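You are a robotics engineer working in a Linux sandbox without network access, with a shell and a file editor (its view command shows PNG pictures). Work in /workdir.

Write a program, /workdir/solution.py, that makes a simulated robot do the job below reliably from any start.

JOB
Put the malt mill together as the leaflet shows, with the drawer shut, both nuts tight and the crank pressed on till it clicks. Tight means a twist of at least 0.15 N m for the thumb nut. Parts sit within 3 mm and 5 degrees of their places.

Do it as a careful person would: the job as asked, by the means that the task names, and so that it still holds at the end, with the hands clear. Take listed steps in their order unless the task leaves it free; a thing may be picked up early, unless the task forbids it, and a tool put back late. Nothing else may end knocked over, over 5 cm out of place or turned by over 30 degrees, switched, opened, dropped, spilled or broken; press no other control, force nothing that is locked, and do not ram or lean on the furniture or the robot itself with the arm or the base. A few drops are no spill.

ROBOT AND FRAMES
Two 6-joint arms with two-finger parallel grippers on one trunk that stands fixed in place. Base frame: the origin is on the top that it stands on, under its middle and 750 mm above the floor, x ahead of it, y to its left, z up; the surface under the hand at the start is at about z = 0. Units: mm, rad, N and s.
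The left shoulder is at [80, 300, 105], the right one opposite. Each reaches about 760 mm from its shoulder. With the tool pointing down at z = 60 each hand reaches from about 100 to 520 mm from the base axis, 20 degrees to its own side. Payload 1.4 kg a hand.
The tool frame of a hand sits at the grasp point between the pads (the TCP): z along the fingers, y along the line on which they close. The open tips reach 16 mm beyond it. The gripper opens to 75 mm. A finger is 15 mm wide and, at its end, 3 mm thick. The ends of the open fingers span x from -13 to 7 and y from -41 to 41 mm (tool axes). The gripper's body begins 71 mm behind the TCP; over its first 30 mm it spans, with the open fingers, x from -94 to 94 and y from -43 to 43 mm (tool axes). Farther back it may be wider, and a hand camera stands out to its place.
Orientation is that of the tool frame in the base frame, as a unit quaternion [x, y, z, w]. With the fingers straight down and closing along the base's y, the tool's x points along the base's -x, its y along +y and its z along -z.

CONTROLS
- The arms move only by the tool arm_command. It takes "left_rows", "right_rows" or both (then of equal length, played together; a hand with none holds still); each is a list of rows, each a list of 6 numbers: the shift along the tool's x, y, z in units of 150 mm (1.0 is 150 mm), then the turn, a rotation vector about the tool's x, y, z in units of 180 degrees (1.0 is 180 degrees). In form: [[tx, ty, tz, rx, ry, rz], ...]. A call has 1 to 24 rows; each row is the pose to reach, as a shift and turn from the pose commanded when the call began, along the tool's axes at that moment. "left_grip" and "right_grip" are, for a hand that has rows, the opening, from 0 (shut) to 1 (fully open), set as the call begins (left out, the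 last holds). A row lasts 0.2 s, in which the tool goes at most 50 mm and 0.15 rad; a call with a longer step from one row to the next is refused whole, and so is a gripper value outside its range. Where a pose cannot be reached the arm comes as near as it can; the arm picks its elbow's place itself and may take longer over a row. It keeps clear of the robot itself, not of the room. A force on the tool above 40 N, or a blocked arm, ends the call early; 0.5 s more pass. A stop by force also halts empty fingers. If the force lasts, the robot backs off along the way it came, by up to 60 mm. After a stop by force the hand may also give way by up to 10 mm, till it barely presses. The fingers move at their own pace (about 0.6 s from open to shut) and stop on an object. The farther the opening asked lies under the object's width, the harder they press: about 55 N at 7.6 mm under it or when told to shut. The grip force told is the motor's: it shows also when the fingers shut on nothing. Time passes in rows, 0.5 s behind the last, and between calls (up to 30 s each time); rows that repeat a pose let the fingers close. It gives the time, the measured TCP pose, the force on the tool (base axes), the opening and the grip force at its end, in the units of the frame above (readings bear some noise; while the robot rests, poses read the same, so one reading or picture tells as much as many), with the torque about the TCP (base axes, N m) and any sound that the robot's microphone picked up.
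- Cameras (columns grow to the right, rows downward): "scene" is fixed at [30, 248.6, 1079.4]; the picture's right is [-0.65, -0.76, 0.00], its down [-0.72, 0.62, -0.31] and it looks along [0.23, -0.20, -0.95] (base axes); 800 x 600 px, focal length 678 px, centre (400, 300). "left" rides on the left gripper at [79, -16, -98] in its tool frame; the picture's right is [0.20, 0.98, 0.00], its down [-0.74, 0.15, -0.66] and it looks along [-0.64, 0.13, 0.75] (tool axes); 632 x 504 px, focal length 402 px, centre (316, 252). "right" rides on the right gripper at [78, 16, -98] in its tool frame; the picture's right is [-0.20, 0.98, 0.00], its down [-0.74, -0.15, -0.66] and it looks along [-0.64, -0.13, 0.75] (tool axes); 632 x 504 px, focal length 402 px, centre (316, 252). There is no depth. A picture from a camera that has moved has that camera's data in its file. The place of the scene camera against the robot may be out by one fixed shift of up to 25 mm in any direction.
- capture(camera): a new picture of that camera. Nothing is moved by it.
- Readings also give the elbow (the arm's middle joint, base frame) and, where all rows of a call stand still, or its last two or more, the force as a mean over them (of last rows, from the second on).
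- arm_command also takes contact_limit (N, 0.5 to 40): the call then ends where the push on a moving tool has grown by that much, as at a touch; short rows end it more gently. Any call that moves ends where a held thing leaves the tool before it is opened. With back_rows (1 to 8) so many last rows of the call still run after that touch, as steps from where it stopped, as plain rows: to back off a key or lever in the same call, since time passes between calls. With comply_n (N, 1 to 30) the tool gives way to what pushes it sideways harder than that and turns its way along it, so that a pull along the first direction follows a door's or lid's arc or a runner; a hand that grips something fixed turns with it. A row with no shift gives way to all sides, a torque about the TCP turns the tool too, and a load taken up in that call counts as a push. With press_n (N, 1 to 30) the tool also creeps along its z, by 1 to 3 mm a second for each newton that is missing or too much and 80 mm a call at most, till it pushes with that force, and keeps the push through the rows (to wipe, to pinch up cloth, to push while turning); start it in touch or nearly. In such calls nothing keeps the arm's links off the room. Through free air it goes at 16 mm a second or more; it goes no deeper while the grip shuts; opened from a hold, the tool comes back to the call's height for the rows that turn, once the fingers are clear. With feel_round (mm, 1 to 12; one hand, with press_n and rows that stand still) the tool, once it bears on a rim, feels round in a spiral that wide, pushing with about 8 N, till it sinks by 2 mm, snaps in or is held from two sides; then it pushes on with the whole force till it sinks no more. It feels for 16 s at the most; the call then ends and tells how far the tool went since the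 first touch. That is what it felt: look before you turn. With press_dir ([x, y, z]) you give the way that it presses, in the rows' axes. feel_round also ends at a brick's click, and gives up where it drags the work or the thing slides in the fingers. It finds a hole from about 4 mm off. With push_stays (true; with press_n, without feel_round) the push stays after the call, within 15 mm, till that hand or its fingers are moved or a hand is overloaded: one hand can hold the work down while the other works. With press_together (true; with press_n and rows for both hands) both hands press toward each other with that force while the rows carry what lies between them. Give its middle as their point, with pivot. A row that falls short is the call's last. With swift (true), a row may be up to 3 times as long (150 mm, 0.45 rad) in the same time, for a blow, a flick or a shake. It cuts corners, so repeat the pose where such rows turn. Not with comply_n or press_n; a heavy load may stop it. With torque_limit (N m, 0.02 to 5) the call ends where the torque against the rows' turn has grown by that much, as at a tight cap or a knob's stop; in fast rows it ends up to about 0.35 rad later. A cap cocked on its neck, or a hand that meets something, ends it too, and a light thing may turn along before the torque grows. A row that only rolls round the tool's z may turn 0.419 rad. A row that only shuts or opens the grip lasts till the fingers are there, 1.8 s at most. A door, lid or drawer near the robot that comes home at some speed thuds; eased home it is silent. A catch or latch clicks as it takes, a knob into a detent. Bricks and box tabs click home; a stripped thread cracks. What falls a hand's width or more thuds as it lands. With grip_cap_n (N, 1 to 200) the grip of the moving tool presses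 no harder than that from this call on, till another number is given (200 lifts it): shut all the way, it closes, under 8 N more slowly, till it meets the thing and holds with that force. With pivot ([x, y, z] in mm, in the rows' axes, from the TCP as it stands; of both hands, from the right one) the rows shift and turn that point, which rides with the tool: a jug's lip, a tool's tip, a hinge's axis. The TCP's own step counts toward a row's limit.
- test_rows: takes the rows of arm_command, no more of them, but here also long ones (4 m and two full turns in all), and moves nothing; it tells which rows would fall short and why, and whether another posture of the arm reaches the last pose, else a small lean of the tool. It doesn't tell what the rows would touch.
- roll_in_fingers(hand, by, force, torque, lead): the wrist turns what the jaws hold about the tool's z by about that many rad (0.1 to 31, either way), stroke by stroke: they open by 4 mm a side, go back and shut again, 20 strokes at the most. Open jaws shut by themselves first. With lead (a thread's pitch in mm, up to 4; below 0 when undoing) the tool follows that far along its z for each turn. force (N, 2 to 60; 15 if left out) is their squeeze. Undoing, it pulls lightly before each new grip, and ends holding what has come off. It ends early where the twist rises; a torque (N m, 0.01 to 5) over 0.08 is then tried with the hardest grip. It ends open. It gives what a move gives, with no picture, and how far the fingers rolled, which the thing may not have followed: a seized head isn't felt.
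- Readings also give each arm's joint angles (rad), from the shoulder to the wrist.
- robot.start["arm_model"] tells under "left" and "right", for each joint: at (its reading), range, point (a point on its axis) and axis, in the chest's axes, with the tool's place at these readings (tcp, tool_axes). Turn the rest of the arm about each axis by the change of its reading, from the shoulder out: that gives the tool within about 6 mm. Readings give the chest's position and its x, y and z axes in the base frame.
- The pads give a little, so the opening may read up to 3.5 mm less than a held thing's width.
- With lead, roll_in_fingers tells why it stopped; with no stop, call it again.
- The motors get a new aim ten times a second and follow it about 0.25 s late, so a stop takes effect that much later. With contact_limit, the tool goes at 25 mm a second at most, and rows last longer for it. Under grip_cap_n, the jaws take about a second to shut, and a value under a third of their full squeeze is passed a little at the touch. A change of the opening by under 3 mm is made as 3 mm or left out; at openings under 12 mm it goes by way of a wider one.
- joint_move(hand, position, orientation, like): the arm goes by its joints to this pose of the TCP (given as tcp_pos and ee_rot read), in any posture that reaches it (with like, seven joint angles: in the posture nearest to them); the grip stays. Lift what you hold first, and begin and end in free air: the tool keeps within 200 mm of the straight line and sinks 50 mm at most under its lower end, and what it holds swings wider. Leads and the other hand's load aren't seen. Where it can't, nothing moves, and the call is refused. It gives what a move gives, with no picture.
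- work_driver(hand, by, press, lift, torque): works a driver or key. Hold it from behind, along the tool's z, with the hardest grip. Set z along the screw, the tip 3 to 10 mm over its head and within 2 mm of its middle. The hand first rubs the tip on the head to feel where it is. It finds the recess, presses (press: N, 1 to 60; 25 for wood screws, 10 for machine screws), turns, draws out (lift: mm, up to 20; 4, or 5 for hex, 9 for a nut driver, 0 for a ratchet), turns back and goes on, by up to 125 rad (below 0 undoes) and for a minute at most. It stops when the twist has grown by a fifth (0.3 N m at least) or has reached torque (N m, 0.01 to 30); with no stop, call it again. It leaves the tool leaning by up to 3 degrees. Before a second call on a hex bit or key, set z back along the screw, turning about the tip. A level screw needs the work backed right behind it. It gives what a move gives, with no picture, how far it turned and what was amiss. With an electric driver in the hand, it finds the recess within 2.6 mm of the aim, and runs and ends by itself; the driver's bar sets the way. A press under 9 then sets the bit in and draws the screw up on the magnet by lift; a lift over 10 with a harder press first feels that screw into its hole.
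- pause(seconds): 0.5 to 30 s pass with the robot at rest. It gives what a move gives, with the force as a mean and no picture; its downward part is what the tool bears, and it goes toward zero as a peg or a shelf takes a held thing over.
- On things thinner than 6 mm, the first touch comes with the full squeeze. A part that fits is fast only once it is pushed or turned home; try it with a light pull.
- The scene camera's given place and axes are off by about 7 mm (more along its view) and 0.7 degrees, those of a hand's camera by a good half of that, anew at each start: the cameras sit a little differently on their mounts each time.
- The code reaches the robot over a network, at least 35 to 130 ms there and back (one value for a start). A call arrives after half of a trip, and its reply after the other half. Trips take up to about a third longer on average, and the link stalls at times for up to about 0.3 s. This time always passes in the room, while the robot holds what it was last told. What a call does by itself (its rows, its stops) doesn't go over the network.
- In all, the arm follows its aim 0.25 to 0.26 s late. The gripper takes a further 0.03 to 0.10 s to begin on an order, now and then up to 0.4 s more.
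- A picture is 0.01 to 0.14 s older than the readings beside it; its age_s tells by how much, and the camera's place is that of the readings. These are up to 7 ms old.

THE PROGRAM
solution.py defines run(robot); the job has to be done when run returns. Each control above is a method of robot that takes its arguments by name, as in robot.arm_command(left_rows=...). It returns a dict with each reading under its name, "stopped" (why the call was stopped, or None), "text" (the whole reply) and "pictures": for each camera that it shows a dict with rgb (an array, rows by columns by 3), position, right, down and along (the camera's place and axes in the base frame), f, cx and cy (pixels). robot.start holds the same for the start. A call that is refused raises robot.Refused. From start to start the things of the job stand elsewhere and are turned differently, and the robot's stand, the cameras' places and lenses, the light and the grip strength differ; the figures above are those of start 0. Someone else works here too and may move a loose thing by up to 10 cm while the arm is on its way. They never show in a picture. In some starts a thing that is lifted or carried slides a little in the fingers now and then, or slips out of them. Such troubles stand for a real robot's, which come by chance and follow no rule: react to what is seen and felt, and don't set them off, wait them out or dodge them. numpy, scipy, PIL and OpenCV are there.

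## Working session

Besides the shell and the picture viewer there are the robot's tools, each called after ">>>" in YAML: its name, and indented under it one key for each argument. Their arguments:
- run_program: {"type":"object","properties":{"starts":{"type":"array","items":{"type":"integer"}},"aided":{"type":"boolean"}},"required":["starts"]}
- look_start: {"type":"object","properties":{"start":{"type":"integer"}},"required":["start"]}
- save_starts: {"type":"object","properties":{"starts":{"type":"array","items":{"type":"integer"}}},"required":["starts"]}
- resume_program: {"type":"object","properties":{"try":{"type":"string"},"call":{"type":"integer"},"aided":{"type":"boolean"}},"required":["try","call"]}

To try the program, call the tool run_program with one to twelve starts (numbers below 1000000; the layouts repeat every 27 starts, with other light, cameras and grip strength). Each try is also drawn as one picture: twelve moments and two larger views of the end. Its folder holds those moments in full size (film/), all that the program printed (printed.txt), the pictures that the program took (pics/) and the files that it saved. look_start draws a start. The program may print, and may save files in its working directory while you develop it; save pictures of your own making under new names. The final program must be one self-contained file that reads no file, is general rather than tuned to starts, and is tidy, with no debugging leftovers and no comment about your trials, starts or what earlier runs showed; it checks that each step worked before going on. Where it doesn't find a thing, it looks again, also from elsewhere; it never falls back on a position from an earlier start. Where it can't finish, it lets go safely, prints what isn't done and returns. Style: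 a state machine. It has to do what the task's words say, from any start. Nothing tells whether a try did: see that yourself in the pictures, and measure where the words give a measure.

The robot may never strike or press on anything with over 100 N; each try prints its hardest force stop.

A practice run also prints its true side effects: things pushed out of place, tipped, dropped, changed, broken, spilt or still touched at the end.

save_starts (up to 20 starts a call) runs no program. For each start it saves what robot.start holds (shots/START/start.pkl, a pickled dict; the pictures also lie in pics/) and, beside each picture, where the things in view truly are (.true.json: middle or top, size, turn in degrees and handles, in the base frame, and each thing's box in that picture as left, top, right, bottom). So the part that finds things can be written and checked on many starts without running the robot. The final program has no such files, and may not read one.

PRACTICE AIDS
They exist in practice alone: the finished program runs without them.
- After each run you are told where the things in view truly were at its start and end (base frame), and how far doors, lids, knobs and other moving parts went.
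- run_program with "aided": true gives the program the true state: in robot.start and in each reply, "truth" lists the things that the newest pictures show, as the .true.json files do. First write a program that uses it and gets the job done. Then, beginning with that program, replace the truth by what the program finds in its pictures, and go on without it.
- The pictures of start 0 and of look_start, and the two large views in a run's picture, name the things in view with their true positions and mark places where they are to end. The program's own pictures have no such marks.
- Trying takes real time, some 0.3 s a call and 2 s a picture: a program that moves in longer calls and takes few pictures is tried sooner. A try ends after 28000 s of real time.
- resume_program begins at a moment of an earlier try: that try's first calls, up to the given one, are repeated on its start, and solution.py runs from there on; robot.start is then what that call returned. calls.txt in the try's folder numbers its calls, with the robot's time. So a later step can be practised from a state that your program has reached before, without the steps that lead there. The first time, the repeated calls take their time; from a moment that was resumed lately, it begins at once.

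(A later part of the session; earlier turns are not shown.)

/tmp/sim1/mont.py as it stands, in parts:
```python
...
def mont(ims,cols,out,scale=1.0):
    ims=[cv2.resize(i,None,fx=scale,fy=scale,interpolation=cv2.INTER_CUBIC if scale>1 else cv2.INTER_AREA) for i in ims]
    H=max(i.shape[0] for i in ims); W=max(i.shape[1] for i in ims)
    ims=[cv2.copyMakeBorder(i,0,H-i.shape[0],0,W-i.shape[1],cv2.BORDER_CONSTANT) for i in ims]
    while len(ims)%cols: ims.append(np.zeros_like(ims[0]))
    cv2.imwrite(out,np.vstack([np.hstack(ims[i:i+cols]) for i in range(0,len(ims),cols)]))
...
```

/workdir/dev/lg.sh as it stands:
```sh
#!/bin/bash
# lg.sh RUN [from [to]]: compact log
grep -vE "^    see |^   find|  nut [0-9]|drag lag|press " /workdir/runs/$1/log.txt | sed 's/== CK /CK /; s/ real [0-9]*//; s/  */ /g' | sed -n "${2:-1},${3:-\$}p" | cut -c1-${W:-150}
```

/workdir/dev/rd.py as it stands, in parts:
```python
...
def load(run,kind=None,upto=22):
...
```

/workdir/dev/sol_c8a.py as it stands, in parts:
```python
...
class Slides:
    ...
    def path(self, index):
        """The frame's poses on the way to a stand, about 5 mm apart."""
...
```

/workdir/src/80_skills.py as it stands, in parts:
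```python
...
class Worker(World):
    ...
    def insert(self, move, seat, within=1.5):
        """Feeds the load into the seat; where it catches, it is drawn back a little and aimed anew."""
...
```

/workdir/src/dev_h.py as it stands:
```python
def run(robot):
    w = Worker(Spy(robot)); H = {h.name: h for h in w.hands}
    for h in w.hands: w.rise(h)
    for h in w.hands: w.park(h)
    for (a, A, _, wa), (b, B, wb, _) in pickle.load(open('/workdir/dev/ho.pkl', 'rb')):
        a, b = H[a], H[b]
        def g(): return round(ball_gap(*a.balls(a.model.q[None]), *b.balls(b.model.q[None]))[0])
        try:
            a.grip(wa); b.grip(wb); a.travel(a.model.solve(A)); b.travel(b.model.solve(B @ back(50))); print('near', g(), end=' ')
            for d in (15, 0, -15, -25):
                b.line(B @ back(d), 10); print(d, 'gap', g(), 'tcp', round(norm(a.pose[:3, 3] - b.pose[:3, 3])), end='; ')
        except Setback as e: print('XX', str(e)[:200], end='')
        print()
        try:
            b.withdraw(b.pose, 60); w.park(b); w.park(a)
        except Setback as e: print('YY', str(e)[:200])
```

```bash
cd /workdir; grep -h "MEETING_LOW, MEETING_HIGH =" dev/*.py runs/04[34]*/solution.py 2>/dev/null | sort | uniq -c; W=170 dev/lg.sh 048_start19 | head -120
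```

```text
      1 MEETING_LOW, MEETING_HIGH = (200, -120), (420, 120, 380)
      6 MEETING_LOW, MEETING_HIGH = (200, -120, 200), (420, 120, 380)
 travel off 38 right 5 mm 2.8 [-0.8 0.2 0. 0.6 -1. -3. ] [ 69.7 -53.1 121.3 65.8 101.9 108.2]
 travel off 39 right 2 mm 3.6 [ 1.2 0.4 -0.1 -0. 1.4 -2.7] [ 69.7 -53.1 121.3 65.8 101.9 108.2]
 travel off 41 right 10 mm 5.6 [-0.8 -0.1 -0. -0.8 0.1 5.4] [-42.9 14.9 83.3 80.2 50.3 76.7]
CK stand_frame the drawer call 62 t 183
 stand [371.2 3.6] -91.99086791368148 from [371.2 3.6] -91.99086791368148
CK fetch the drawer call 63 t 190
 fetch drawer 2.9 left [ 67.7 -36.1 43.8] lean 22 65.0
CK feed the drawer call 85 t 231
 left 12.5 [-1.4 0. 0.9 -0.4 -0. 0.5] F [-2. -4. 1.]
 left 2.3 [-1. 0. 1.3 -0.4 -0.4 0.5] F [-2. 2. -1.]
CK fasten the drawer call 96 t 249
 check 2 2 [ 0.4 -0.1 1.9 -0.2 0.4 0.2]
CK stand_frame the drive roller call 128 t 295
 stand [189.6 -0.6] -11.668938783576774 from [369.6 -0.6] -91.6689324548511
CK stand_frame the drive roller call 163 t 347
CK fetch the drive roller call 164 t 348
 fetch drive roller 1.0 right [-1.4 0. 10.9] lean 7 0.0
 travel off 176 right 17 mm 3.9 [-0.6 -0. -0. 3.8 0.4 -1.8] [ 55.3 -15.5 114.9 53.9 89.1 66.2]
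CK feed the drive roller call 185 t 385
 left 4.5 off [-1.9 -0.1 0. ] 0.6 lag [ 7.1 6.2 -3.7] F [ -2. -12. 17.]
 caught [ 2.4 -1.5 -3.4 -0.2 0.4 -3.3]
 left 7.1 off [ 0.4 -0.6 -0. ] 0.5 lag [-0.2 0.2 -3.3] F [ 1. -3. 5.]
 caught [-0.3 -0.2 -1.3 0.1 -0.1 -0.4]
 left 8.4 off [-0.4 0.3 0. ] 0.6 lag [ 0.4 -0.4 -3.1] F [ 4. -2. 1.]
 caught [-0.1 0.1 -1. -0. 0.2 0.4]
 left 7.1 off [-0.1 0. 0. ] 0.4 lag [-0.1 -0.1 -3.1] F [ 2. -2. 1.]
 caught [ 0.5 -0. -1. 0.1 -0. 0.1]
 left 2.9 off [-0.6 1. 0. ] 1.6 lag [ 0.3 -2. -4. ] F [ 1. -6. 3.]
 caught [ 0.5 -0.5 -1.6 0.4 -0.1 -1.8]
 left 3.6 off [-0.4 -0.5 -0. ] 0.4 lag [ 0.3 0.4 -5.7] F [ 2. -9. 10.]
 caught [ 0.7 -0.1 -0.3 0. -0.6 -0.6]
 left 5.7 off [ 0.4 -0.3 -0. ] 0.3 lag [-0.4 0.2 -3.4] F [ 4. -2. 2.]
 caught [ 0.9 -0.4 -0.6 -0. -0.5 -0.1]
 left 4.8 off [-1.6 -0. 0. ] 0.7 lag [ 1.5 -0.1 -4.6] F [ 4. -7. 6.]
 caught [ 1. 0.2 -1.1 0.1 -0. -0.6]
the drive roller: the drive roller does not go in
CK feed the drive roller call 277 t 474
 left 2.6 off [-1.4 -0.8 0. ] 0.4 lag [ 5.1 4.3 -3.8] F [-1. -8. 7.]
 caught [ 0.1 -0.5 0.5 0. 0.2 -0.2]
 left 2.9 off [-1.5 -0.8 0. ] 0.2 lag [ 1.5 0.6 -5. ] F [ 2. -5. 9.]
 caught [-1.2 -0.6 0.2 0.3 -0.1 -0. ]
 left 2.8 off [-1.4 -0.8 0. ] 0.4 lag [ 1.3 0.8 -4.7] F [ 0. -7. 11.]
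 caught [-0.7 -0.6 0.4 0.3 -0.1 0.2]
 left 3.1 off [-0.6 -0.6 -0. ] 0.3 lag [ 0.5 0.5 -4.8] F [ 0. -4. 9.]
 caught [-0.3 -0.6 0.1 0.1 -0. 0.1]
 left 3.4 off [-0.7 -0.6 -0. ] 0.6 lag [ 0.5 0.6 -5.7] F [ 2. -5. 9.]
 caught [-0.5 -0.5 -0.4 0.4 -0.2 -0.1]
 left 2.7 off [-0.6 -0.2 0. ] 0.2 lag [ 0.3 0.2 -4.1] F [-0. -4. 9.]
 caught [-1.3 -0.3 0.3 0.1 -0.1 -0.1]
 left 2.8 off [-1.1 0.4 0. ] 0.7 lag [ 1.1 -1. -4.5] F [ 0. -3. 9.]
 caught [ 0. -0.2 0.1 0.5 0.3 -0.1]
 left 3.0 off [-1.1 -0.3 0. ] 0.2 lag [ 1.2 0.1 -4.9] F [-0. -5. 10.]
 caught [-0.1 -0.2 -0. 0. 0. -0.1]
the drive roller: the drive roller does not go in
 regrasp inf stopover 5.6 passing inf [420. -30. 15.8] [0. 0. 1.]
 left 4.0 off [-0.6 -0.3 0. ] 0.2 lag [-3.5 0.1 -2.7] F [2. 2. 4.]
CK fetch the drive roller call 380 t 579
 fetch drive roller 1.5 left [-2.8 0. 10.6] lean 14 0.0
CK feed the drive roller call 402 t 617
 left 0.8 off [ 0.3 -0.7 -0. ] 0.4 lag [ 0.8 2.5 -3.1] F [ 1. -1. 0.]
 check 1 2 [ 0. -0.9 0.8 -0. -0.4 0.1]
CK fetch the short roller call 421 t 636
 fetch short roller 2.9 left [ 1.4 -5.5 9.4] lean 31 0.0
 travel off 435 left 12 mm 1.1 [-0.2 -1.3 2.9 -1.6 0.9 -0.4] [ 44.6 -17.5 120.6 40.9 59.3 48. ]
 travel off 437 right 8 mm 2.6 [ 1.3 -0. -0.5 1.3 2. -0.5] [ 15.1 -4.3 122.3 69.7 23.6 57.7]
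CK feed the short roller call 445 t 677
 left 0.3 off [-0.3 0.3 0. ] 0.2 lag [-0. -2.1 0.7] F [ 1. -0. -4.]
 check 5 4 [-0. -0.8 3. -0.2 -3.2 2.8]
the short roller: it sits 3 mm and 4 degrees off
CK fetch the short roller call 479 t 746
the short roller: the short roller is not where it was
the short roller: the short roller is not found
CK fetch the short roller call 577 t 1030
the short roller: the short roller is not where it was
the short roller: the short roller is not found
CK fetch the short roller call 699 t 1386
the short roller: the short roller is not where it was
CK fetch the short roller call 778 t 1616
the short roller: the short roller is not where it was
CK fetch the short roller call 786 t 1661
the short roller: the short roller is not where it was
 travel off 836 right 14 mm 2.2 [-2.7 -0. 0.3 0.2 -1. -0.8] [ -20.3 -7.7 106.2 73.2 126. -107.1]
CK fetch the short roller call 840 t 1808
the short roller: the short roller is not where it was
the short roller: the short roller is not found
Not done: the short roller, a bearing cap, a bearing cap, a thumb nut, a thumb nut, the crank, the hopper, the lid.
```

```bash
cd /workdir; awk '/call 164 /,/call 277 /' runs/048_start19/log.txt | grep -E "see|left|caught|CK" | cut -c1-130 | head -50; awk '/call 445 /,/call 577 /' runs/048_start19/log.txt | cut -c1-130 | head -40; cat dev/mont.py | head -30; ls dev | tr '\n' ' '
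```

```text
== CK fetch the drive roller call 164 t 348 real 460
    see 168 r roller board q 0.24 a 92 slack 2.3 [ 0.8 -0.2 -1.  -0.2 -0.1 -0.3] BAD
    see 168 r cap 2 q 0.65 a 173 slack 4.1 [-2.2 -0.6  0.9 -0.7 -1.8 -0.2] 
    see 175 r drive roller q 0.34 a 233 slack 3.4 [ 0.6 -0.4  0.2 -0.   1.9 -0.5] 
    see 178 r frame q 0.41 a 214 slack 8.1 [-0.2  0.7 -2.6 -0.3 -0.   0.9] 
    see 178 r drive roller q 0.42 a 235 slack 9.5 [-0.1 -0.2 -0.4  0.  -1.7  0.4] 
    see 181 l drive roller q 0.35 a 203 slack 9.6 [ 0.8 -1.4 -5.8 -0.  -1.1  0.2] 
    see 183 r drive roller q 0.41 a 235 slack 9.6 [-0.5  1.4  5.8  0.   1.1 -0.3] 
== CK feed the drive roller call 185 t 385 real 506
      left 4.5 off [-1.9 -0.1  0. ] 0.6 lag [ 7.1  6.2 -3.7] F [ -2. -12.  17.]
    see 197 l drive roller q 0.40 a 82 slack 9.7 [ 2.9 -0.2 -3.7 -0.   0.1 -2.9] 
    see 198 r frame q 0.36 a 262 slack 7.9 [-2.6  1.8  1.4  0.4  0.4  0.1] 
    see 198 r drive roller q 0.14 a 89 slack 2.3 [-0.5  0.3 -0.3 -0.   0.2  0.5] BAD
    caught [ 2.4 -1.5 -3.4 -0.2  0.4 -3.3]
      left 7.1 off [ 0.4 -0.6 -0. ] 0.5 lag [-0.2  0.2 -3.3] F [ 1. -3.  5.]
    see 206 l drive roller q 0.16 a 97 slack 2.4 [ 0.1  0.  -1.1  0.   0.3  0.1] BAD
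    see 207 r frame q 0.23 a 290 slack 1.6 [-0.5 -0.1  1.8  0.1 -0.   0.2] 
    see 207 r drive roller q 0.09 a 109 slack 2.1 [ 0.1 -0.3  0.4 -0.  -0.   0.4] BAD
    caught [-0.3 -0.2 -1.3  0.1 -0.1 -0.4]
      left 8.4 off [-0.4  0.3  0. ] 0.6 lag [ 0.4 -0.4 -3.1] F [ 4. -2.  1.]
    see 212 l drive roller q 0.09 a 102 slack 2.4 [-0.2  0.1 -0.3 -0.  -0.3 -0.2] BAD
    see 213 r frame q 0.26 a 286 slack 1.4 [-0.5  0.2  1.2  0.1 -0.   0.2] 
    see 213 r drive roller q 0.13 a 130 slack 2.1 [-0.2  0.9  0.7  0.  -0.1 -0.5] BAD
    caught [-0.1  0.1 -1.  -0.   0.2  0.4]
      left 7.1 off [-0.1  0.   0. ] 0.4 lag [-0.1 -0.1 -3.1] F [ 2. -2.  1.]
    see 222 l drive roller q 0.11 a 101 slack 2.4 [-0.7  0.6 -0.1 -0.   0.2 -0. ] BAD
    see 223 r frame q 0.30 a 288 slack 1.5 [-1.2  0.3  0.9  0.2  0.3  0.2] 
    see 223 r drive roller q 0.08 a 121 slack 2.1 [ 0.1  0.   0.4 -0.   0.1  0.1] BAD
    caught [ 0.5 -0.  -1.   0.1 -0.   0.1]
      left 2.9 off [-0.6  1.   0. ] 1.6 lag [ 0.3 -2.  -4. ] F [ 1. -6.  3.]
    see 233 l drive roller q 0.32 a 80 slack 2.4 [ 0.8 -0.8 -1.1  0.  -0.3 -0.1] 
    see 234 r drive roller q 0.23 a 101 slack 1.7 [ 0.5 -0.6 -0.4  0.   0.   1. ] BAD
    caught [ 0.5 -0.5 -1.6  0.4 -0.1 -1.8]
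      left 3.6 off [-0.4 -0.5 -0. ] 0.4 lag [ 0.3  0.4 -5.7] F [ 2. -9. 10.]
    see 242 l drive roller q 0.17 a 91 slack 2.0 [ 2.  -1.3 -0.2 -0.  -0.1  0. ] BAD
    see 243 r frame q 0.39 a 303 slack 1.5 [-2.6  0.7  0.2  0.2  0.4  0.5] 
    see 243 r drive roller q 0.21 a 107 slack 1.7 [ 0.7 -0.7 -0.3 -0.   0.   1. ] BAD
    caught [ 0.7 -0.1 -0.3  0.  -0.6 -0.6]
      left 5.7 off [ 0.4 -0.3 -0. ] 0.3 lag [-0.4  0.2 -3.4] F [ 4. -2.  2.]
    see 248 l drive roller q 0.13 a 99 slack 2.0 [-0.3  0.8 -0.3  0.  -0.1 -0.2] BAD
    see 249 r frame q 0.38 a 297 slack 1.4 [-1.7  0.5  0.7  0.2  0.3  0.3] 
    see 249 r drive roller q 0.19 a 119 slack 1.7 [ 0.6 -0.9 -0.  -0.   0.1  1. ] BAD
    caught [ 0.9 -0.4 -0.6 -0.  -0.5 -0.1]
      left 4.8 off [-1.6 -0.   0. ] 0.7 lag [ 1.5 -0.1 -4.6] F [ 4. -7.  6.]
    see 258 l drive roller q 0.15 a 95 slack 2.1 [ 0.4  0.4  0.5  0.  -0.3 -0.2] BAD
    see 259 r frame q 0.41 a 295 slack 1.4 [-2.5  0.5  0.8  0.1  0.4  0.4] 
    see 259 r drive roller q 0.16 a 117 slack 1.7 [ 0.7 -0.8 -0.1 -0.  -0.   0.9] BAD
    caught [ 1.   0.2 -1.1  0.1 -0.  -0.6]
    see 269 r drive roller q 0.42 a 232 slack 9.6 [-1.6 -0.6  0.6  0.  -3.1  2.6] 
    see 274 l drive roller q 0.21 a 190 slack 1.3 [ 0.7  0.7 -0.4  0.  -0.2  0.1] BAD
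== CK feed the short roller call 445 t 677 real 904
      left 0.3 off [-0.3  0.3  0. ] 0.2 lag [-0.  -2.1  0.7] F [ 1. -0. -4.]
    see 460 l short roller q 0.31 a 92 slack 3.0 [-1.7  0.1  0.1  0.  -2.9 -1.3] 
    see 461 r frame q 0.60 a 256 slack 8.0 [-5.8  2.5  0.3 -0.  -0.1 -0. ] 
    see 461 r short roller q 0.32 a 85 slack 8.2 [ 2.5  0.7 -1.7  0.  -1.3  0.6] 
    see 466 l frame q 0.56 a 251 slack 8.1 [ 4.4 -2.8 -0.9 -0.   0.1 -0.3] 
    see 466 l short roller q 0.15 a 142 slack 1.7 [-0.3  0.2 -0.2  0.   0.6 -0.6] BAD
    see 470 r frame q 0.54 a 367 slack 2.5 [-0.9 -1.8 -1.8  0.1 -0.1 -0. ] 
    see 474 l short roller q 0.13 a 118 slack 1.1 [ 0.1  0.4  0.4  0.   0.3 -0.2] BAD
    see 478 r short roller q 0.34 a 116 slack 8.2 [-0.4 -1.9  3.6 -0.   1.3  2.2] 
   check 5 4 [-0.  -0.8  3.  -0.2 -3.2  2.8]
the short roller: it sits 3 mm and 4 degrees off
== CK fetch the short roller call 479 t 746 real 965
the short roller: the short roller is not where it was
    see 496 l roller board q 0.38 a 116 slack 2.0 [ 1.3 -3.7 -0.9 -0.2  0.  -0.4] 
    see 496 r frame q 0.23 a 290 slack 2.0 [ 0.1 -0.1 -0.6  0.2 -0.1 -0.1] BAD
    see 496 r hopper board q 0.42 a 120 slack 3.3 [-0.4 -4.8 -1.4 -0.2 -0.1  0.1] 
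    see 496 r frame q 0.30 a 332 slack 2.0 [-0.2  1.  -0.3 -0.3 -0.  -0.2] 
    see 496 r hopper board q 0.55 a 144 slack 1.9 [ 1.4  2.2  0.7  0.2 -0.  -0.3] 
   find short roller [0.31, 0.3, 0.15] [159. -56.  27.] [ 0.1 -0.   1. ] 151
    see 519 l hopper board q 0.49 a 344 slack 2.6 [ 0.8  1.2  2.5  0.5  0.5 -0.3] 
    see 519 r roller board q 0.28 a 243 slack 2.4 [ 1.6  0.2 -0.1  0.1  0.3 -0.1] 
    see 519 r frame q 0.19 a 234 slack 2.3 [ 0.5  0.8  0.2  0.1 -0.6  0.6] BAD
    see 519 r frame q 0.41 a 158 slack 2.6 [ 0.3  2.1  1.3  0.4 -0.1 -0.1] 
    see 519 r hopper board q 0.38 a 75 slack 1.7 [ 0.3 -1.  -2.7 -0.1 -0.3  0.1] 
   find short roller [0.2, 0.15, 0.14] [ 257. -325.   25.] [-0.1  0.   1. ] 148
    see 558 l hopper board q 0.24 a 209 slack 2.4 [-2.1 -0.9 -2.2 -0.2 -0.2  0.5] BAD
    see 558 l hopper board q 0.60 a 144 slack 2.5 [-1.8 -0.8 -2.2 -0.   0.1 -0.3] 
    see 558 l hopper board q 0.33 a 119 slack 2.5 [-1.7 -0.7 -1.7 -0.2  0.2 -0.1] 
    see 558 r roller board q 0.37 a 179 slack 2.6 [ 0.8 -0.5 -1.5  0.2 -0.1  0.3] 
    see 558 r roller board q 0.36 a 150 slack 2.4 [ 1.6  0.1  0.1 -0.1 -0.2  0. ] 
    see 558 r roller board q 0.50 a 61 slack 2.4 [ 3.7 -0.3 -0.4 -0.  -0.5 -0. ] 
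    see 558 r roller board q 0.27 a 117 slack 2.4 [ 2.7  0.5 -0.  -0.  -0.3 -0.4] BAD
   find short roller [0.14, 0.11, 0.11] [ 574. -110.   16.] [0. 0. 1.] 558
the short roller: the short roller is not found
    see 576 r frame q 0.20 a 266 slack 2.1 [ 0.5 -0.5 -0.  -0.1 -0.2 -0.1] BAD
    see 576 r roller board q 0.34 a 148 slack 1.5 [ 0.5 -0.8 -0.8 -0.1  0.1 -0.1] 
    see 576 r frame q 0.53 a 233 slack 2.2 [-1.6  3.2  1.2  0.3  0.   0.2] 
   find short roller [0.35, 0.33, 0.3] [178. -59.  23.] [-0.   0.1  1. ] 127
== CK fetch the short roller call 577 t 1030 real 1205
import sys,pickle,cv2,numpy as np
def mont(ims,cols,out,scale=1.0):
    ims=[cv2.resize(i,None,fx=scale,fy=scale,interpolation=cv2.INTER_CUBIC if scale>1 else cv2.INTER_AREA) for i in ims]
    H=max(i.shape[0] for i in ims); W=max(i.shape[1] for i in ims)
    ims=[cv2.copyMakeBorder(i,0,H-i.shape[0],0,W-i.shape[1],cv2.BORDER_CONSTANT) for i in ims]
    while len(ims)%cols: ims.append(np.zeros_like(ims[0]))
    cv2.imwrite(out,np.vstack([np.hstack(ims[i:i+cols]) for i in range(0,len(ims),cols)]))
if __name__=='__main__':
    log=pickle.load(open(sys.argv[1]+'/log.pkl','rb')); cols=int(sys.argv[2]); sc=float(sys.argv[3]); tags=sys.argv[4:]
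    ims=[]
    for i,e in enumerate(log):
        if not tags or e['tag'] in tags or str(i) in tags:
            im=np.ascontiguousarray(e['pic']['rgb'][:,:,::-1]); cv2.putText(im,f"{i} {e['tag']}",(5,495),0,0.6,(0,255,255),1); ims.append(im)
    mont(ims,cols,'/workdir/m0.png',sc)
__pycache__ a.txt b.txt b1.py b2.py b3.py base.py ck.py col.npy col.py col2.py det.py det2.py dimfit.py ds.py e1.py e2.py e3.py e4.py e5.py e6.py e80.py e81.py e82.py e83.py e84.py e85.py e86.py e87.py e88.py ed.py errfit.py errfit2.py f3 fake.py fingfit.py g4.py ho.pkl initcams.py kin0.py lay.py lg.sh models0.py mont.py o1 o2 ortho.py p.out pl.py rd.py s1.txt s2.txt sfm.py shape.py sim.py simA.py sol_c7a.py sol_c8a.py summ.py sw.py t1.py t2.py t3.py t4.py t5.py t6.py t7.py tomo.py tru.py vs.py ws.py 
```

```bash
cd /workdir; cat > dev/vm.py <<'E'
# vm.py RUN cols scale calls..: montage of saved overlays
import sys,cv2,numpy as np
sys.path.insert(0,'/workdir/dev')
from mont import mont
ims=[]
for c in sys.argv[4:]:
    raw=c.endswith('r')
    if raw:
        import pickle; d=pickle.load(open('/workdir/runs/%s/v%03d.pkl'%(sys.argv[1],int(c[:-1])),'rb')); im=cv2.resize(np.ascontiguousarray(d['rgb'][:,:,::-1]),None,fx=2,fy=2,interpolation=cv2.INTER_CUBIC)
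    else: im=cv2.imread('/workdir/runs/%s/v%03d.jpg'%(sys.argv[1],int(c)))
    cv2.putText(im,c,(10,50),0,1.5,(0,255,255),3); ims.append(im)
mont(ims,int(sys.argv[2]),'/workdir/m0.png',float(sys.argv[3]))
E
python3 dev/vm.py 048_start19 2 0.7 178 181 197 198
```

```text
(no output)
```

View /workdir/m0.png

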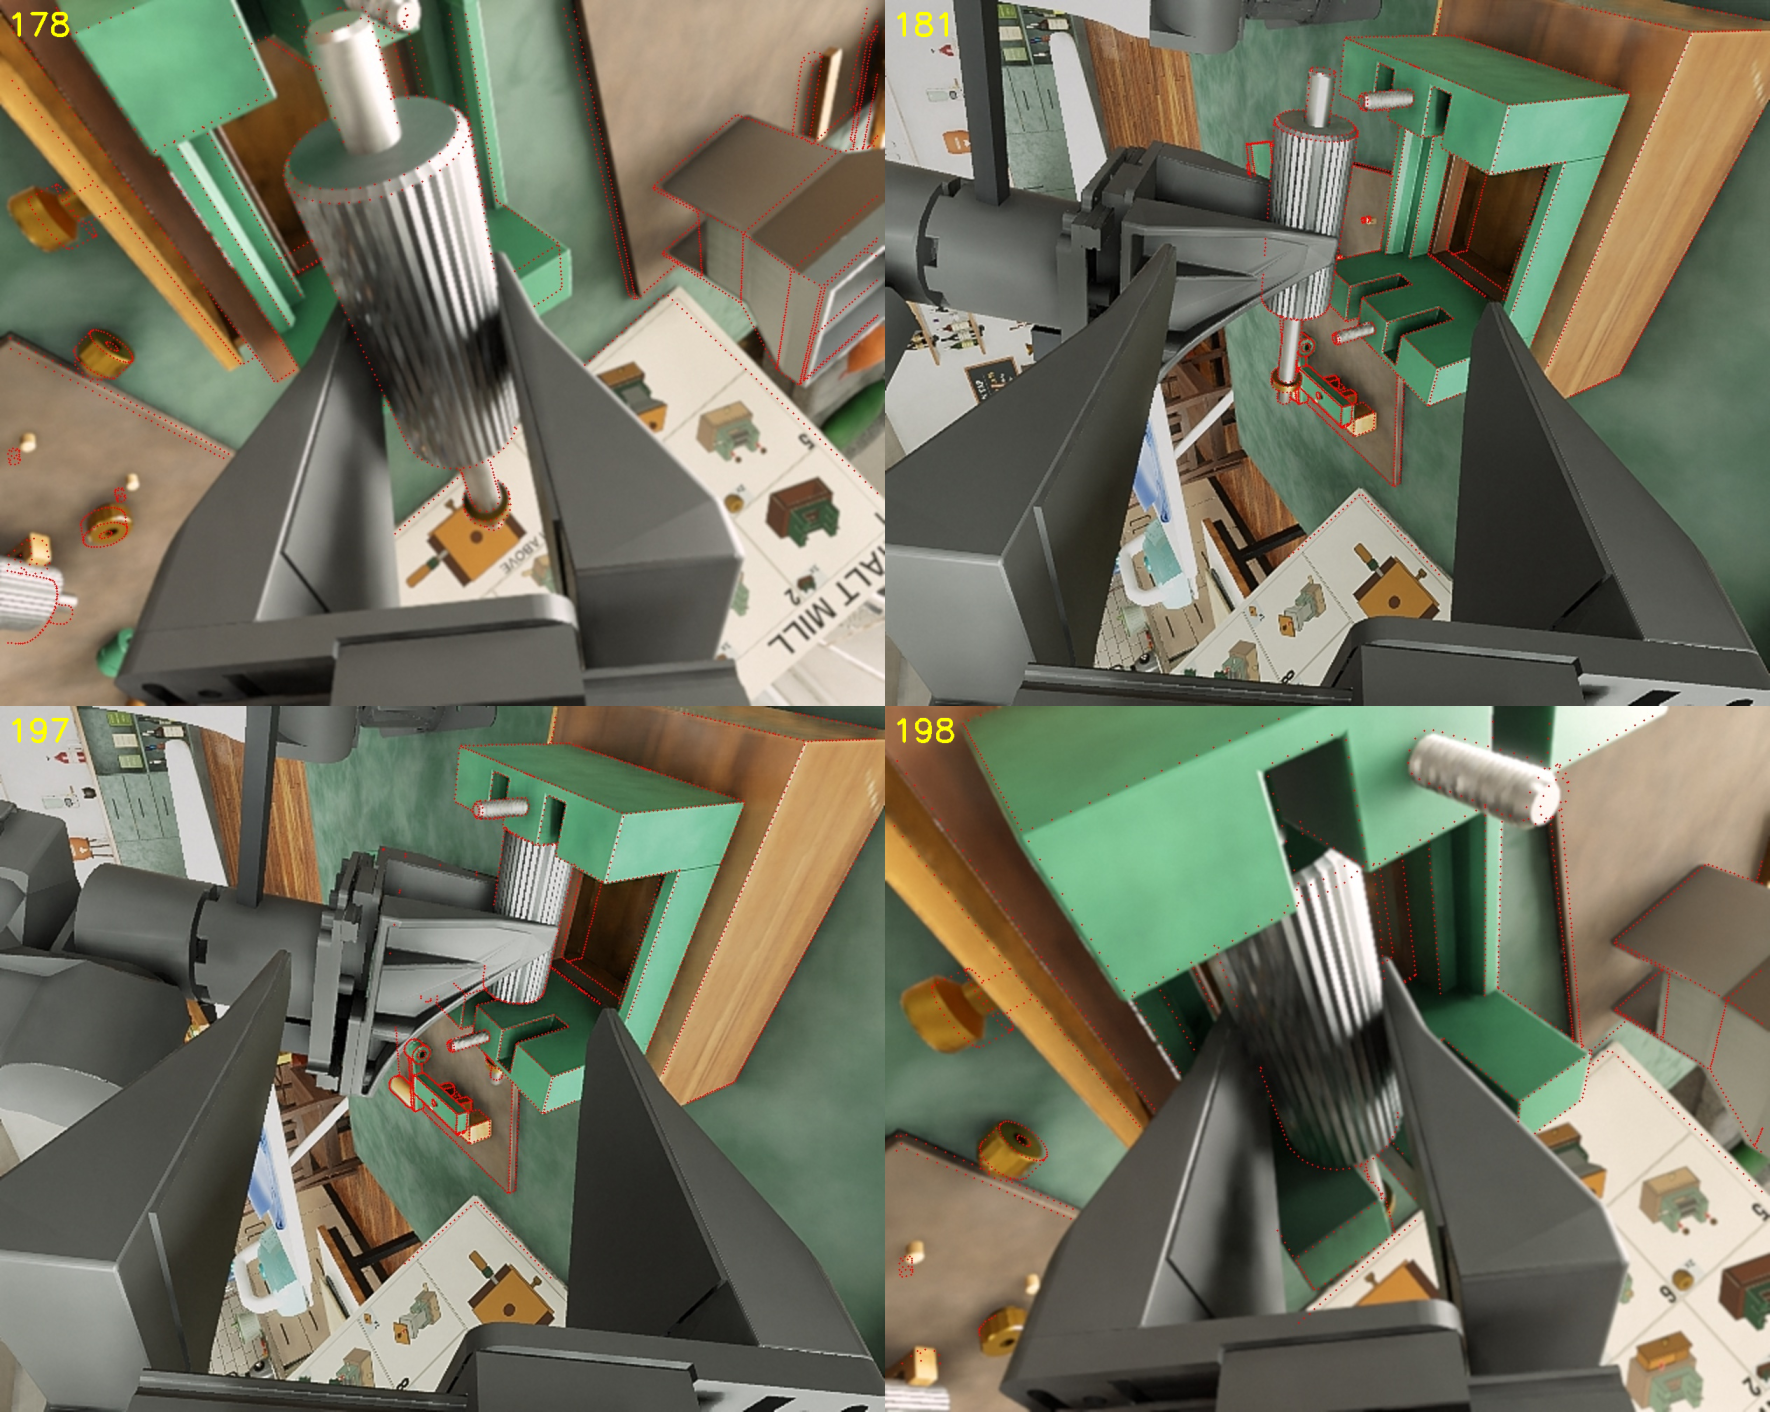

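```bash
cd /workdir; awk '/stand_frame the drive/,/fetch the drive/' runs/048_start3/log.txt | grep -v "drag lag" | cut -c1-140 | head -70; for s in 1 7; do echo; W=140 dev/lg.sh 048_start$s | grep -E "stand|slide|frame" | head -14; done
```

```text
== CK stand_frame the drive roller call 153 t 287 real 389
   stand [185.9  48.7] -11.042551080133652 from [325.9  88.7] -81.04255034967261
    see 157 r frame q 0.20 a 183 slack 2.7 [-1.   2.5 -0.1 -0.1  0.2 -0.1] BAD
the drive roller: the frame is not where it was
   find frame [0.53, 0.51, 0.5] [326.  87.  78.] [0. 0. 1.] 959
== CK stand_frame the drive roller call 171 t 328 real 424
    see 174 r frame q 0.48 a 328 slack 4.0 [ 1.9 -1.   2.1 -0.2 -0.1 -0.1] 
the drive roller: the fingers missed the frame
== CK stand_frame the drive roller call 180 t 342 real 436
    see 182 r frame q 0.08 a 339 slack 16.4 [ 1.6 -2.6 -0.1  1.8 -0.3  4.9] BAD
the drive roller: the frame is not where it was
    see 194 l roller board q 0.41 a 104 slack 3.6 [ 0.1 -2.5 -2.3 -0.4  0.1 -0.2] 
    see 194 l roller board q 0.21 a 63 slack 4.1 [ 0.  -0.8 -0.2 -0.  -0.  -0.1] BAD
   find frame [0.47, 0.45, 0.45] [326.  87.  77.] [0. 0. 1.] 658
    see 204 l hopper board q 0.39 a 300 slack 2.7 [ 0.6 -1.1 -0.5 -0.2 -0.1 -0.1] 
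    see 204 l hopper board q 0.39 a 299 slack 1.9 [ 0.1  0.4  0.1  0.  -0.1  0. ] 
    see 204 l hopper board q 0.39 a 301 slack 1.6 [ 0.3 -0.8  0.  -0.  -0.1 -0.1] 
   find frame [0.53, 0.51, 0.51] [326.  87.  78.] [ 0. -0.  1.] 1293
   find frame [0.53, 0.51, 0.51] [326.  87.  78.] [0. 0. 1.] 1414
== CK stand_frame the drive roller call 224 t 426 real 519
    see 227 r frame q 0.50 a 298 slack 3.9 [ 1.1 -2.4  0.5  0.1  0.  -0.1] 
the drive roller: the fingers missed the frame
== CK stand_frame the drive roller call 238 t 451 real 543
    see 240 r frame q 0.10 a 303 slack 16.4 [2.1 3.3 5.3 2.4 4.2 0.4] BAD
the drive roller: the frame is not where it was
    see 251 l hopper board q 0.39 a 204 slack 1.6 [ 0.5 -1.   0.2 -0.  -0.1 -0.3] 
   find frame [0.68, 0.63, 0.63] [319.  77.  79.] [-0.  0.  1.] 533
== CK stand_frame the drive roller call 252 t 476 real 565
    see 258 r frame q 0.38 a 97 slack 1.9 [-0.4 -0.8 -0.  -0.1 -0.2 -0. ] 
    see 272 r frame q 0.01 a 185 slack 8.1 [ 1.2  4.4 -0.2  0.1 -0.   5.8] BAD
== CK stand_frame the drive roller call 273 t 504 real 593
    travel off 275 right 63 mm 14.3 [ 0.1 -0.6  1.  14.   0.4 -0.9] [-14.3 -25.8  83.1  71.6  90.    0. ]
    see 279 l frame q -0.01 a 209 slack 8.2 [-1.1  2.1  0.  -0.3  0.1  1. ] BAD
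the drive roller: the frame is not where it was
    see 290 l roller board q 0.32 a 120 slack 3.8 [-0.7  0.6 -1.3 -0.1  0.1  0.1] 
   find frame [0.56, 0.54, 0.54] [314. 102.  79.] [-0. -0.  1.] 771
== CK stand_frame the drive roller call 291 t 545 real 624
    see 294 l frame q 0.55 a 191 slack 3.7 [ 0.5 -2.6  0.5 -0.1  0.1 -0.2] 
the drive roller: the fingers missed the frame
== CK stand_frame the drive roller call 300 t 559 real 635
    see 329 l frame q 0.58 a 214 slack 8.0 [ 4.4 -2.4  0.8 -0.1 -0.2 -0.6] 
== CK stand_frame the drive roller call 330 t 594 real 683
== CK fetch the drive roller call 331 t 596 real 685

CK stand_frame the drawer call 56 t 138
 stand [169.4 25.9] 62.98339187281564 from [289.4 5.9] 32.98339224770431
CK stand_frame the drawer call 84 t 179
CK stand_frame the drive roller call 149 t 275
 stand [193.9 -4.5] -10.427699587179628 from [173.9 25.5] 59.572298659238925
CK stand_frame the drive roller call 175 t 313
the drive roller: no hand can slide the frame
CK stand_frame the drive roller call 176 t 314
the drive roller: no hand can slide the frame
CK stand_frame the drive roller call 177 t 316
the drive roller: no hand can slide the frame
CK stand_frame the drive roller call 178 t 318
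the drive roller: no hand can slide the frame
CK stand_frame the drive roller call 179 t 320

CK stand_frame the drawer call 65 t 177
 stand [296.9 -59.7] -83.09144085544516 from [296.9 -39.7] -153.09144035866137
CK stand_frame the drawer call 92 t 214
CK stand_frame the drive roller call 152 t 301
 stand [251.7 -46.6] -25.196442294312185 from [301.7 -56.6] -85.1964407996839
CK stand_frame the drive roller call 174 t 329
CK stand_frame the drive roller call 195 t 361
the drive roller: no hand can slide the frame
CK stand_frame the drive roller call 196 t 363
the drive roller: no hand can slide the frame
CK stand_frame the drive roller call 197 t 365
the drive roller: no hand can slide the frame
CK stand_frame the drive roller call 198 t 367
the drive roller: no hand can slide the frame
```

```bash
cd /workdir; ls runs/048_start3/v1[5-8]*.jpg runs/048_start3/v2[2-9]*.jpg | xargs -n1 basename | tr '\n' ' '; python3 dev/vm.py 048_start3 3 0.5 157 174 176 258 272 294
```

```text
v152.jpg v157.jpg v170.jpg v174.jpg v176.jpg v182.jpg v223.jpg v227.jpg v229.jpg v240.jpg v251.jpg v256.jpg v258.jpg v272.jpg v279.jpg v290.jpg v294.jpg v296.jpg 
```

View /workdir/m0.png

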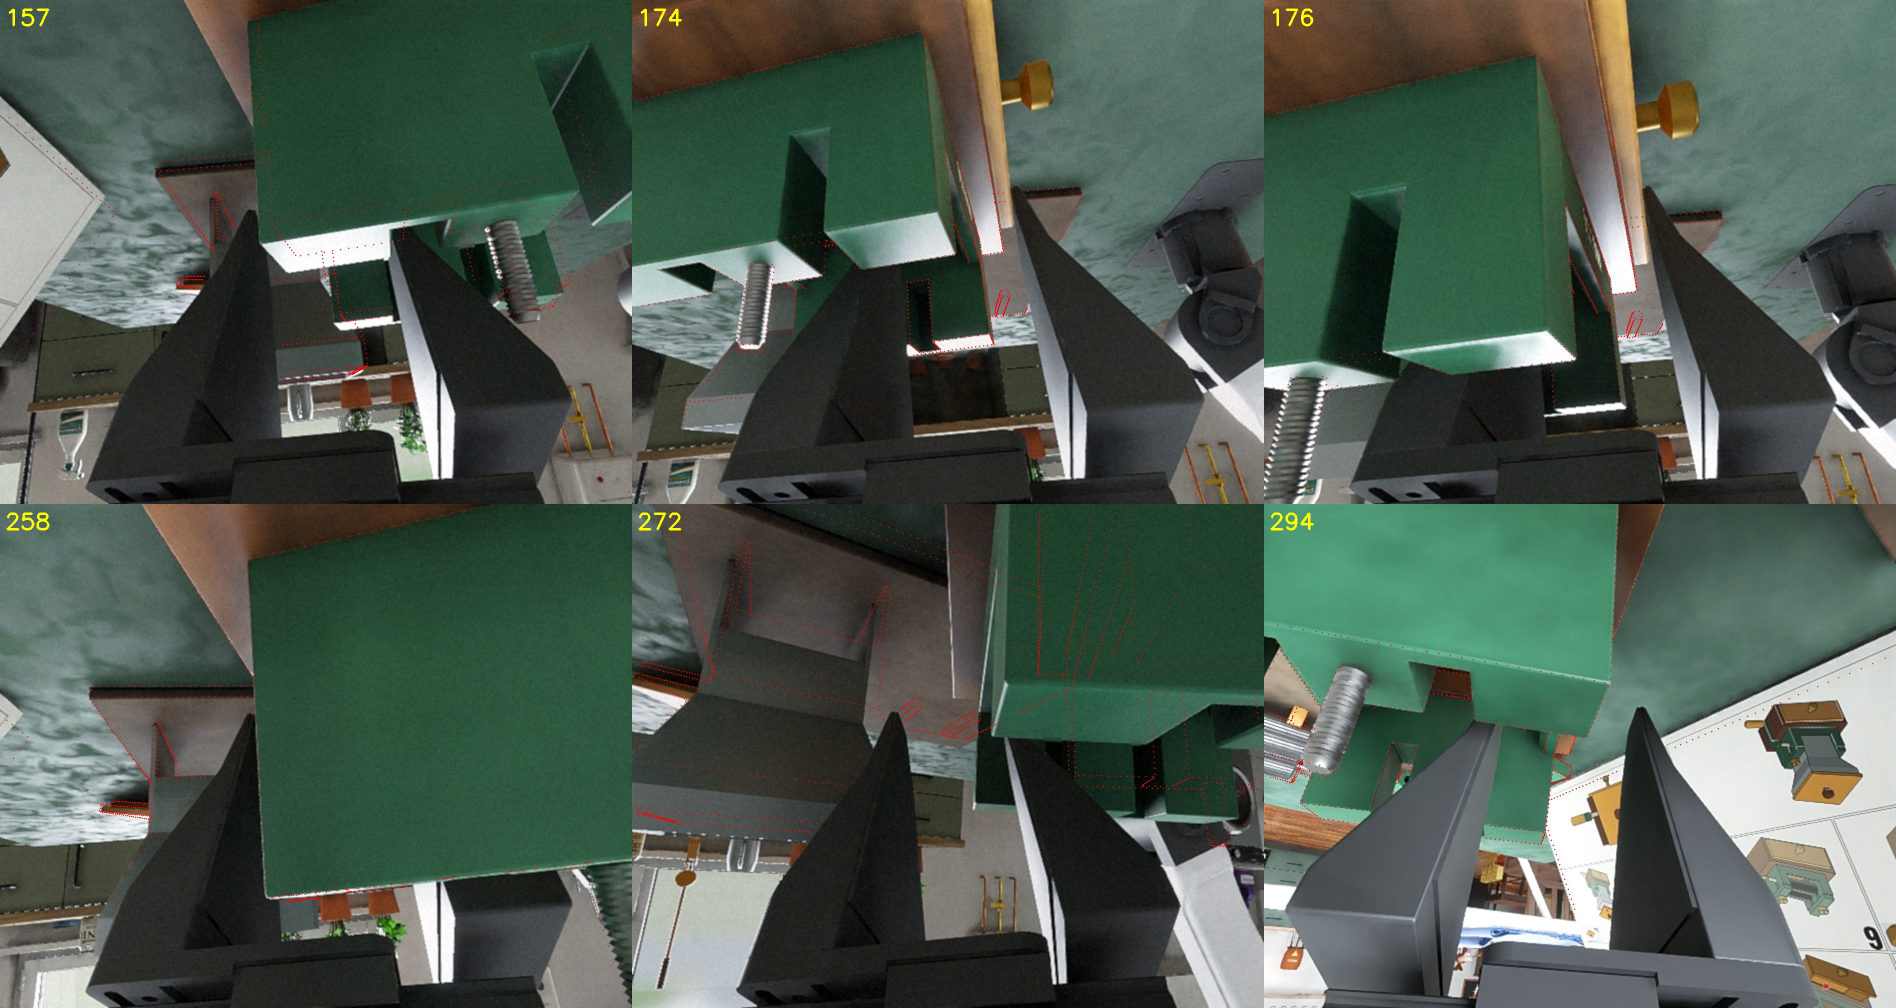

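```bash
cd /workdir/dev; cat ck.py t7.py | head -50; cat ed.py; cat sim.py | head -120
```

```text
from rd import *
np.set_printoptions(precision=1,suppress=True,linewidth=170)
def ck(run,call):
    f=glob.glob('/workdir/runs/%s/ck_%d_*.pkl'%(run,call))[0]
    class R: start={}; Refused=RuntimeError
    import types
    m=types.ModuleType('__main__')
    class U(pickle.Unpickler):
        def persistent_load(s,k):
            a=k.split(':')
            if a[0]=='pinch': return list(PINCHES.values())[int(a[1])][int(a[2])]
            return None if k in('spy','none') else getattr(S,a[1],None)
    return U(open(f,'rb')).load()[1]
from ck import *
for run,call in (('048_start1',176),('048_start7',196)):
    w=ck(run,call); f=w.frame; print(run,f.pose[:3,3],log(f.pose)[3:]/DEG,w.stand[:2,3],log(w.stand)[5]/DEG,'drawer',log(inv(DRAWER_HOME)@w.drawer.local)*np.repeat([1,57.3],3))
    sl=Slides(w.obstacles(w.mill),f.pose); path=sl.path(sl.nearest(w.stand)); print(len(path),path[-1][:2,3],log(path[-1])[5]/DEG,sl.room[sl.first])
    for h in w.hands:
        for p in PINCHES[FRAME]:
            t=f.pose@p.tools; c=pick_costs(h,f,p,t); s=strain(h,approach_path(t))[0]
            st=strain(h,np.stack([path[::3]@p.tools[:,None],path[::3]@p.tools[:,None]@back(APPROACH)],2))[0]
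            print(' ',h.name,len(t),'reach',np.isfinite(s).sum(),'free',np.isfinite(c).sum(),np.isfinite(np.cumsum(st,1)).sum(1)[np.isfinite(c)],p.tools[np.isfinite(s),1,3].round())
import os
def _p(f): return '/workdir/src/'+os.path.basename(f)
def sub(f,a,b):
    f=_p(f); s=open(f).read(); assert s.count(a)==1,(f,a[:60],s.count(a)); open(f,'w').write(s.replace(a,b))
def cut(f,a,b,new):
    f=_p(f); s=open(f).read(); assert s.count(a)==1,(f,a[:60],s.count(a)); i=s.index(a); j=len(s) if b is None else s.index(b,i+1); open(f,'w').write(s[:i]+new+s[j:])
def add(f,new):
    open(_p(f),'a').write(new)
M='50_motion.py'; W='60_world.py'; G='70_grasps.py'; K='80_skills.py'; J='90_job.py'; V='40_vision.py'; B='30_belief.py'; S='20_shapes.py'; H='dev_hooks.py'
from pl import *
import solution as S, traceback
S.TRACE=None if '-q' in sys.argv else (lambda *a:0); S.VERBOSE=False; S.dev_state=lambda w:None
class Sim(Job):
    def survey(s): pass
    def relocate(s,t):
        if not t.known: t.put(pose((300,-200,8+7.5)),spread(.3,.003))
    def look(s,hand,*things,shift=None):
        for t in things: s.belief.P[t.at]=0; s.belief.P[:,t.at]=0
        s.belief.P*=0; return list(things)
    def twist(s,h,ax,a,p=1.3): Job.twist(s,h,ax,a,p); s.nut=1; return h.load is None
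    def screw(s,n,h): s.want=None; m,_=s.best_stroke(n,s.frame.pose@h); s.want=(m.hand,21); Job.screw(s,n,h); n.local=h; s.want=None
    def insert(s,*a): Job.insert(s,*a); s.sounds="snap"
    def hear(s,r):
        for h in s.hands:
            for want in (getattr(s,"want",None),getattr(s,"held",None) if h.load else None):
                if r[h.name+"_gripper_width"]==0 and want and want[0] is h: h.opening=want[1]
        return Job.hear(s,r)
    def pick(s,move,thing):
        s.held=s.__dict__.get("want") if move.hand.other.load else None; s.want=None; move.hand.grip(move.pinch.wide); s.want=(move.hand,move.pinch.width); Job.pick(s,move,thing)
    def push(s,*a): s.want=None; return Job.push(s,*a)
    def guide(s,hand,goal,way,*a,**k):
        hand.line(goal if k.get('give')!=2.5 and 'most' not in k else pose(-4*way)@goal); return 0
    def drag(s,path): print('   drag',len(path)*5); Job.drag(s,path)
if __name__=='__main__':
  S.FRAME_FRICTION=0
  for i in eval(sys.argv[1]):
    print('== layout',i); w=world(i,Sim); t0=time.time()
    for h in w.hands: w.robot.T[h.name]=links(h.side,PARKED)[-1]; w.robot.r[h.name+'_joint angles']=np.insert(PARKED,2,0); w.robot.r[h.name+'_tcp_pos']=w.robot.T[h.name][:3,3]; w.robot.r[h.name+'_contact_force']=w.robot.r[h.name+'_ft_torque']=[0,0,0]; h.model.errors[:]=0
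    for h in w.hands: h.take_readings(w.robot.r); h.aim=h.q
    try: w.run()
    except Exception: print(traceback.format_exc()[-900:])
    print('   %.0f s'%(time.time()-t0),flush=True)
```

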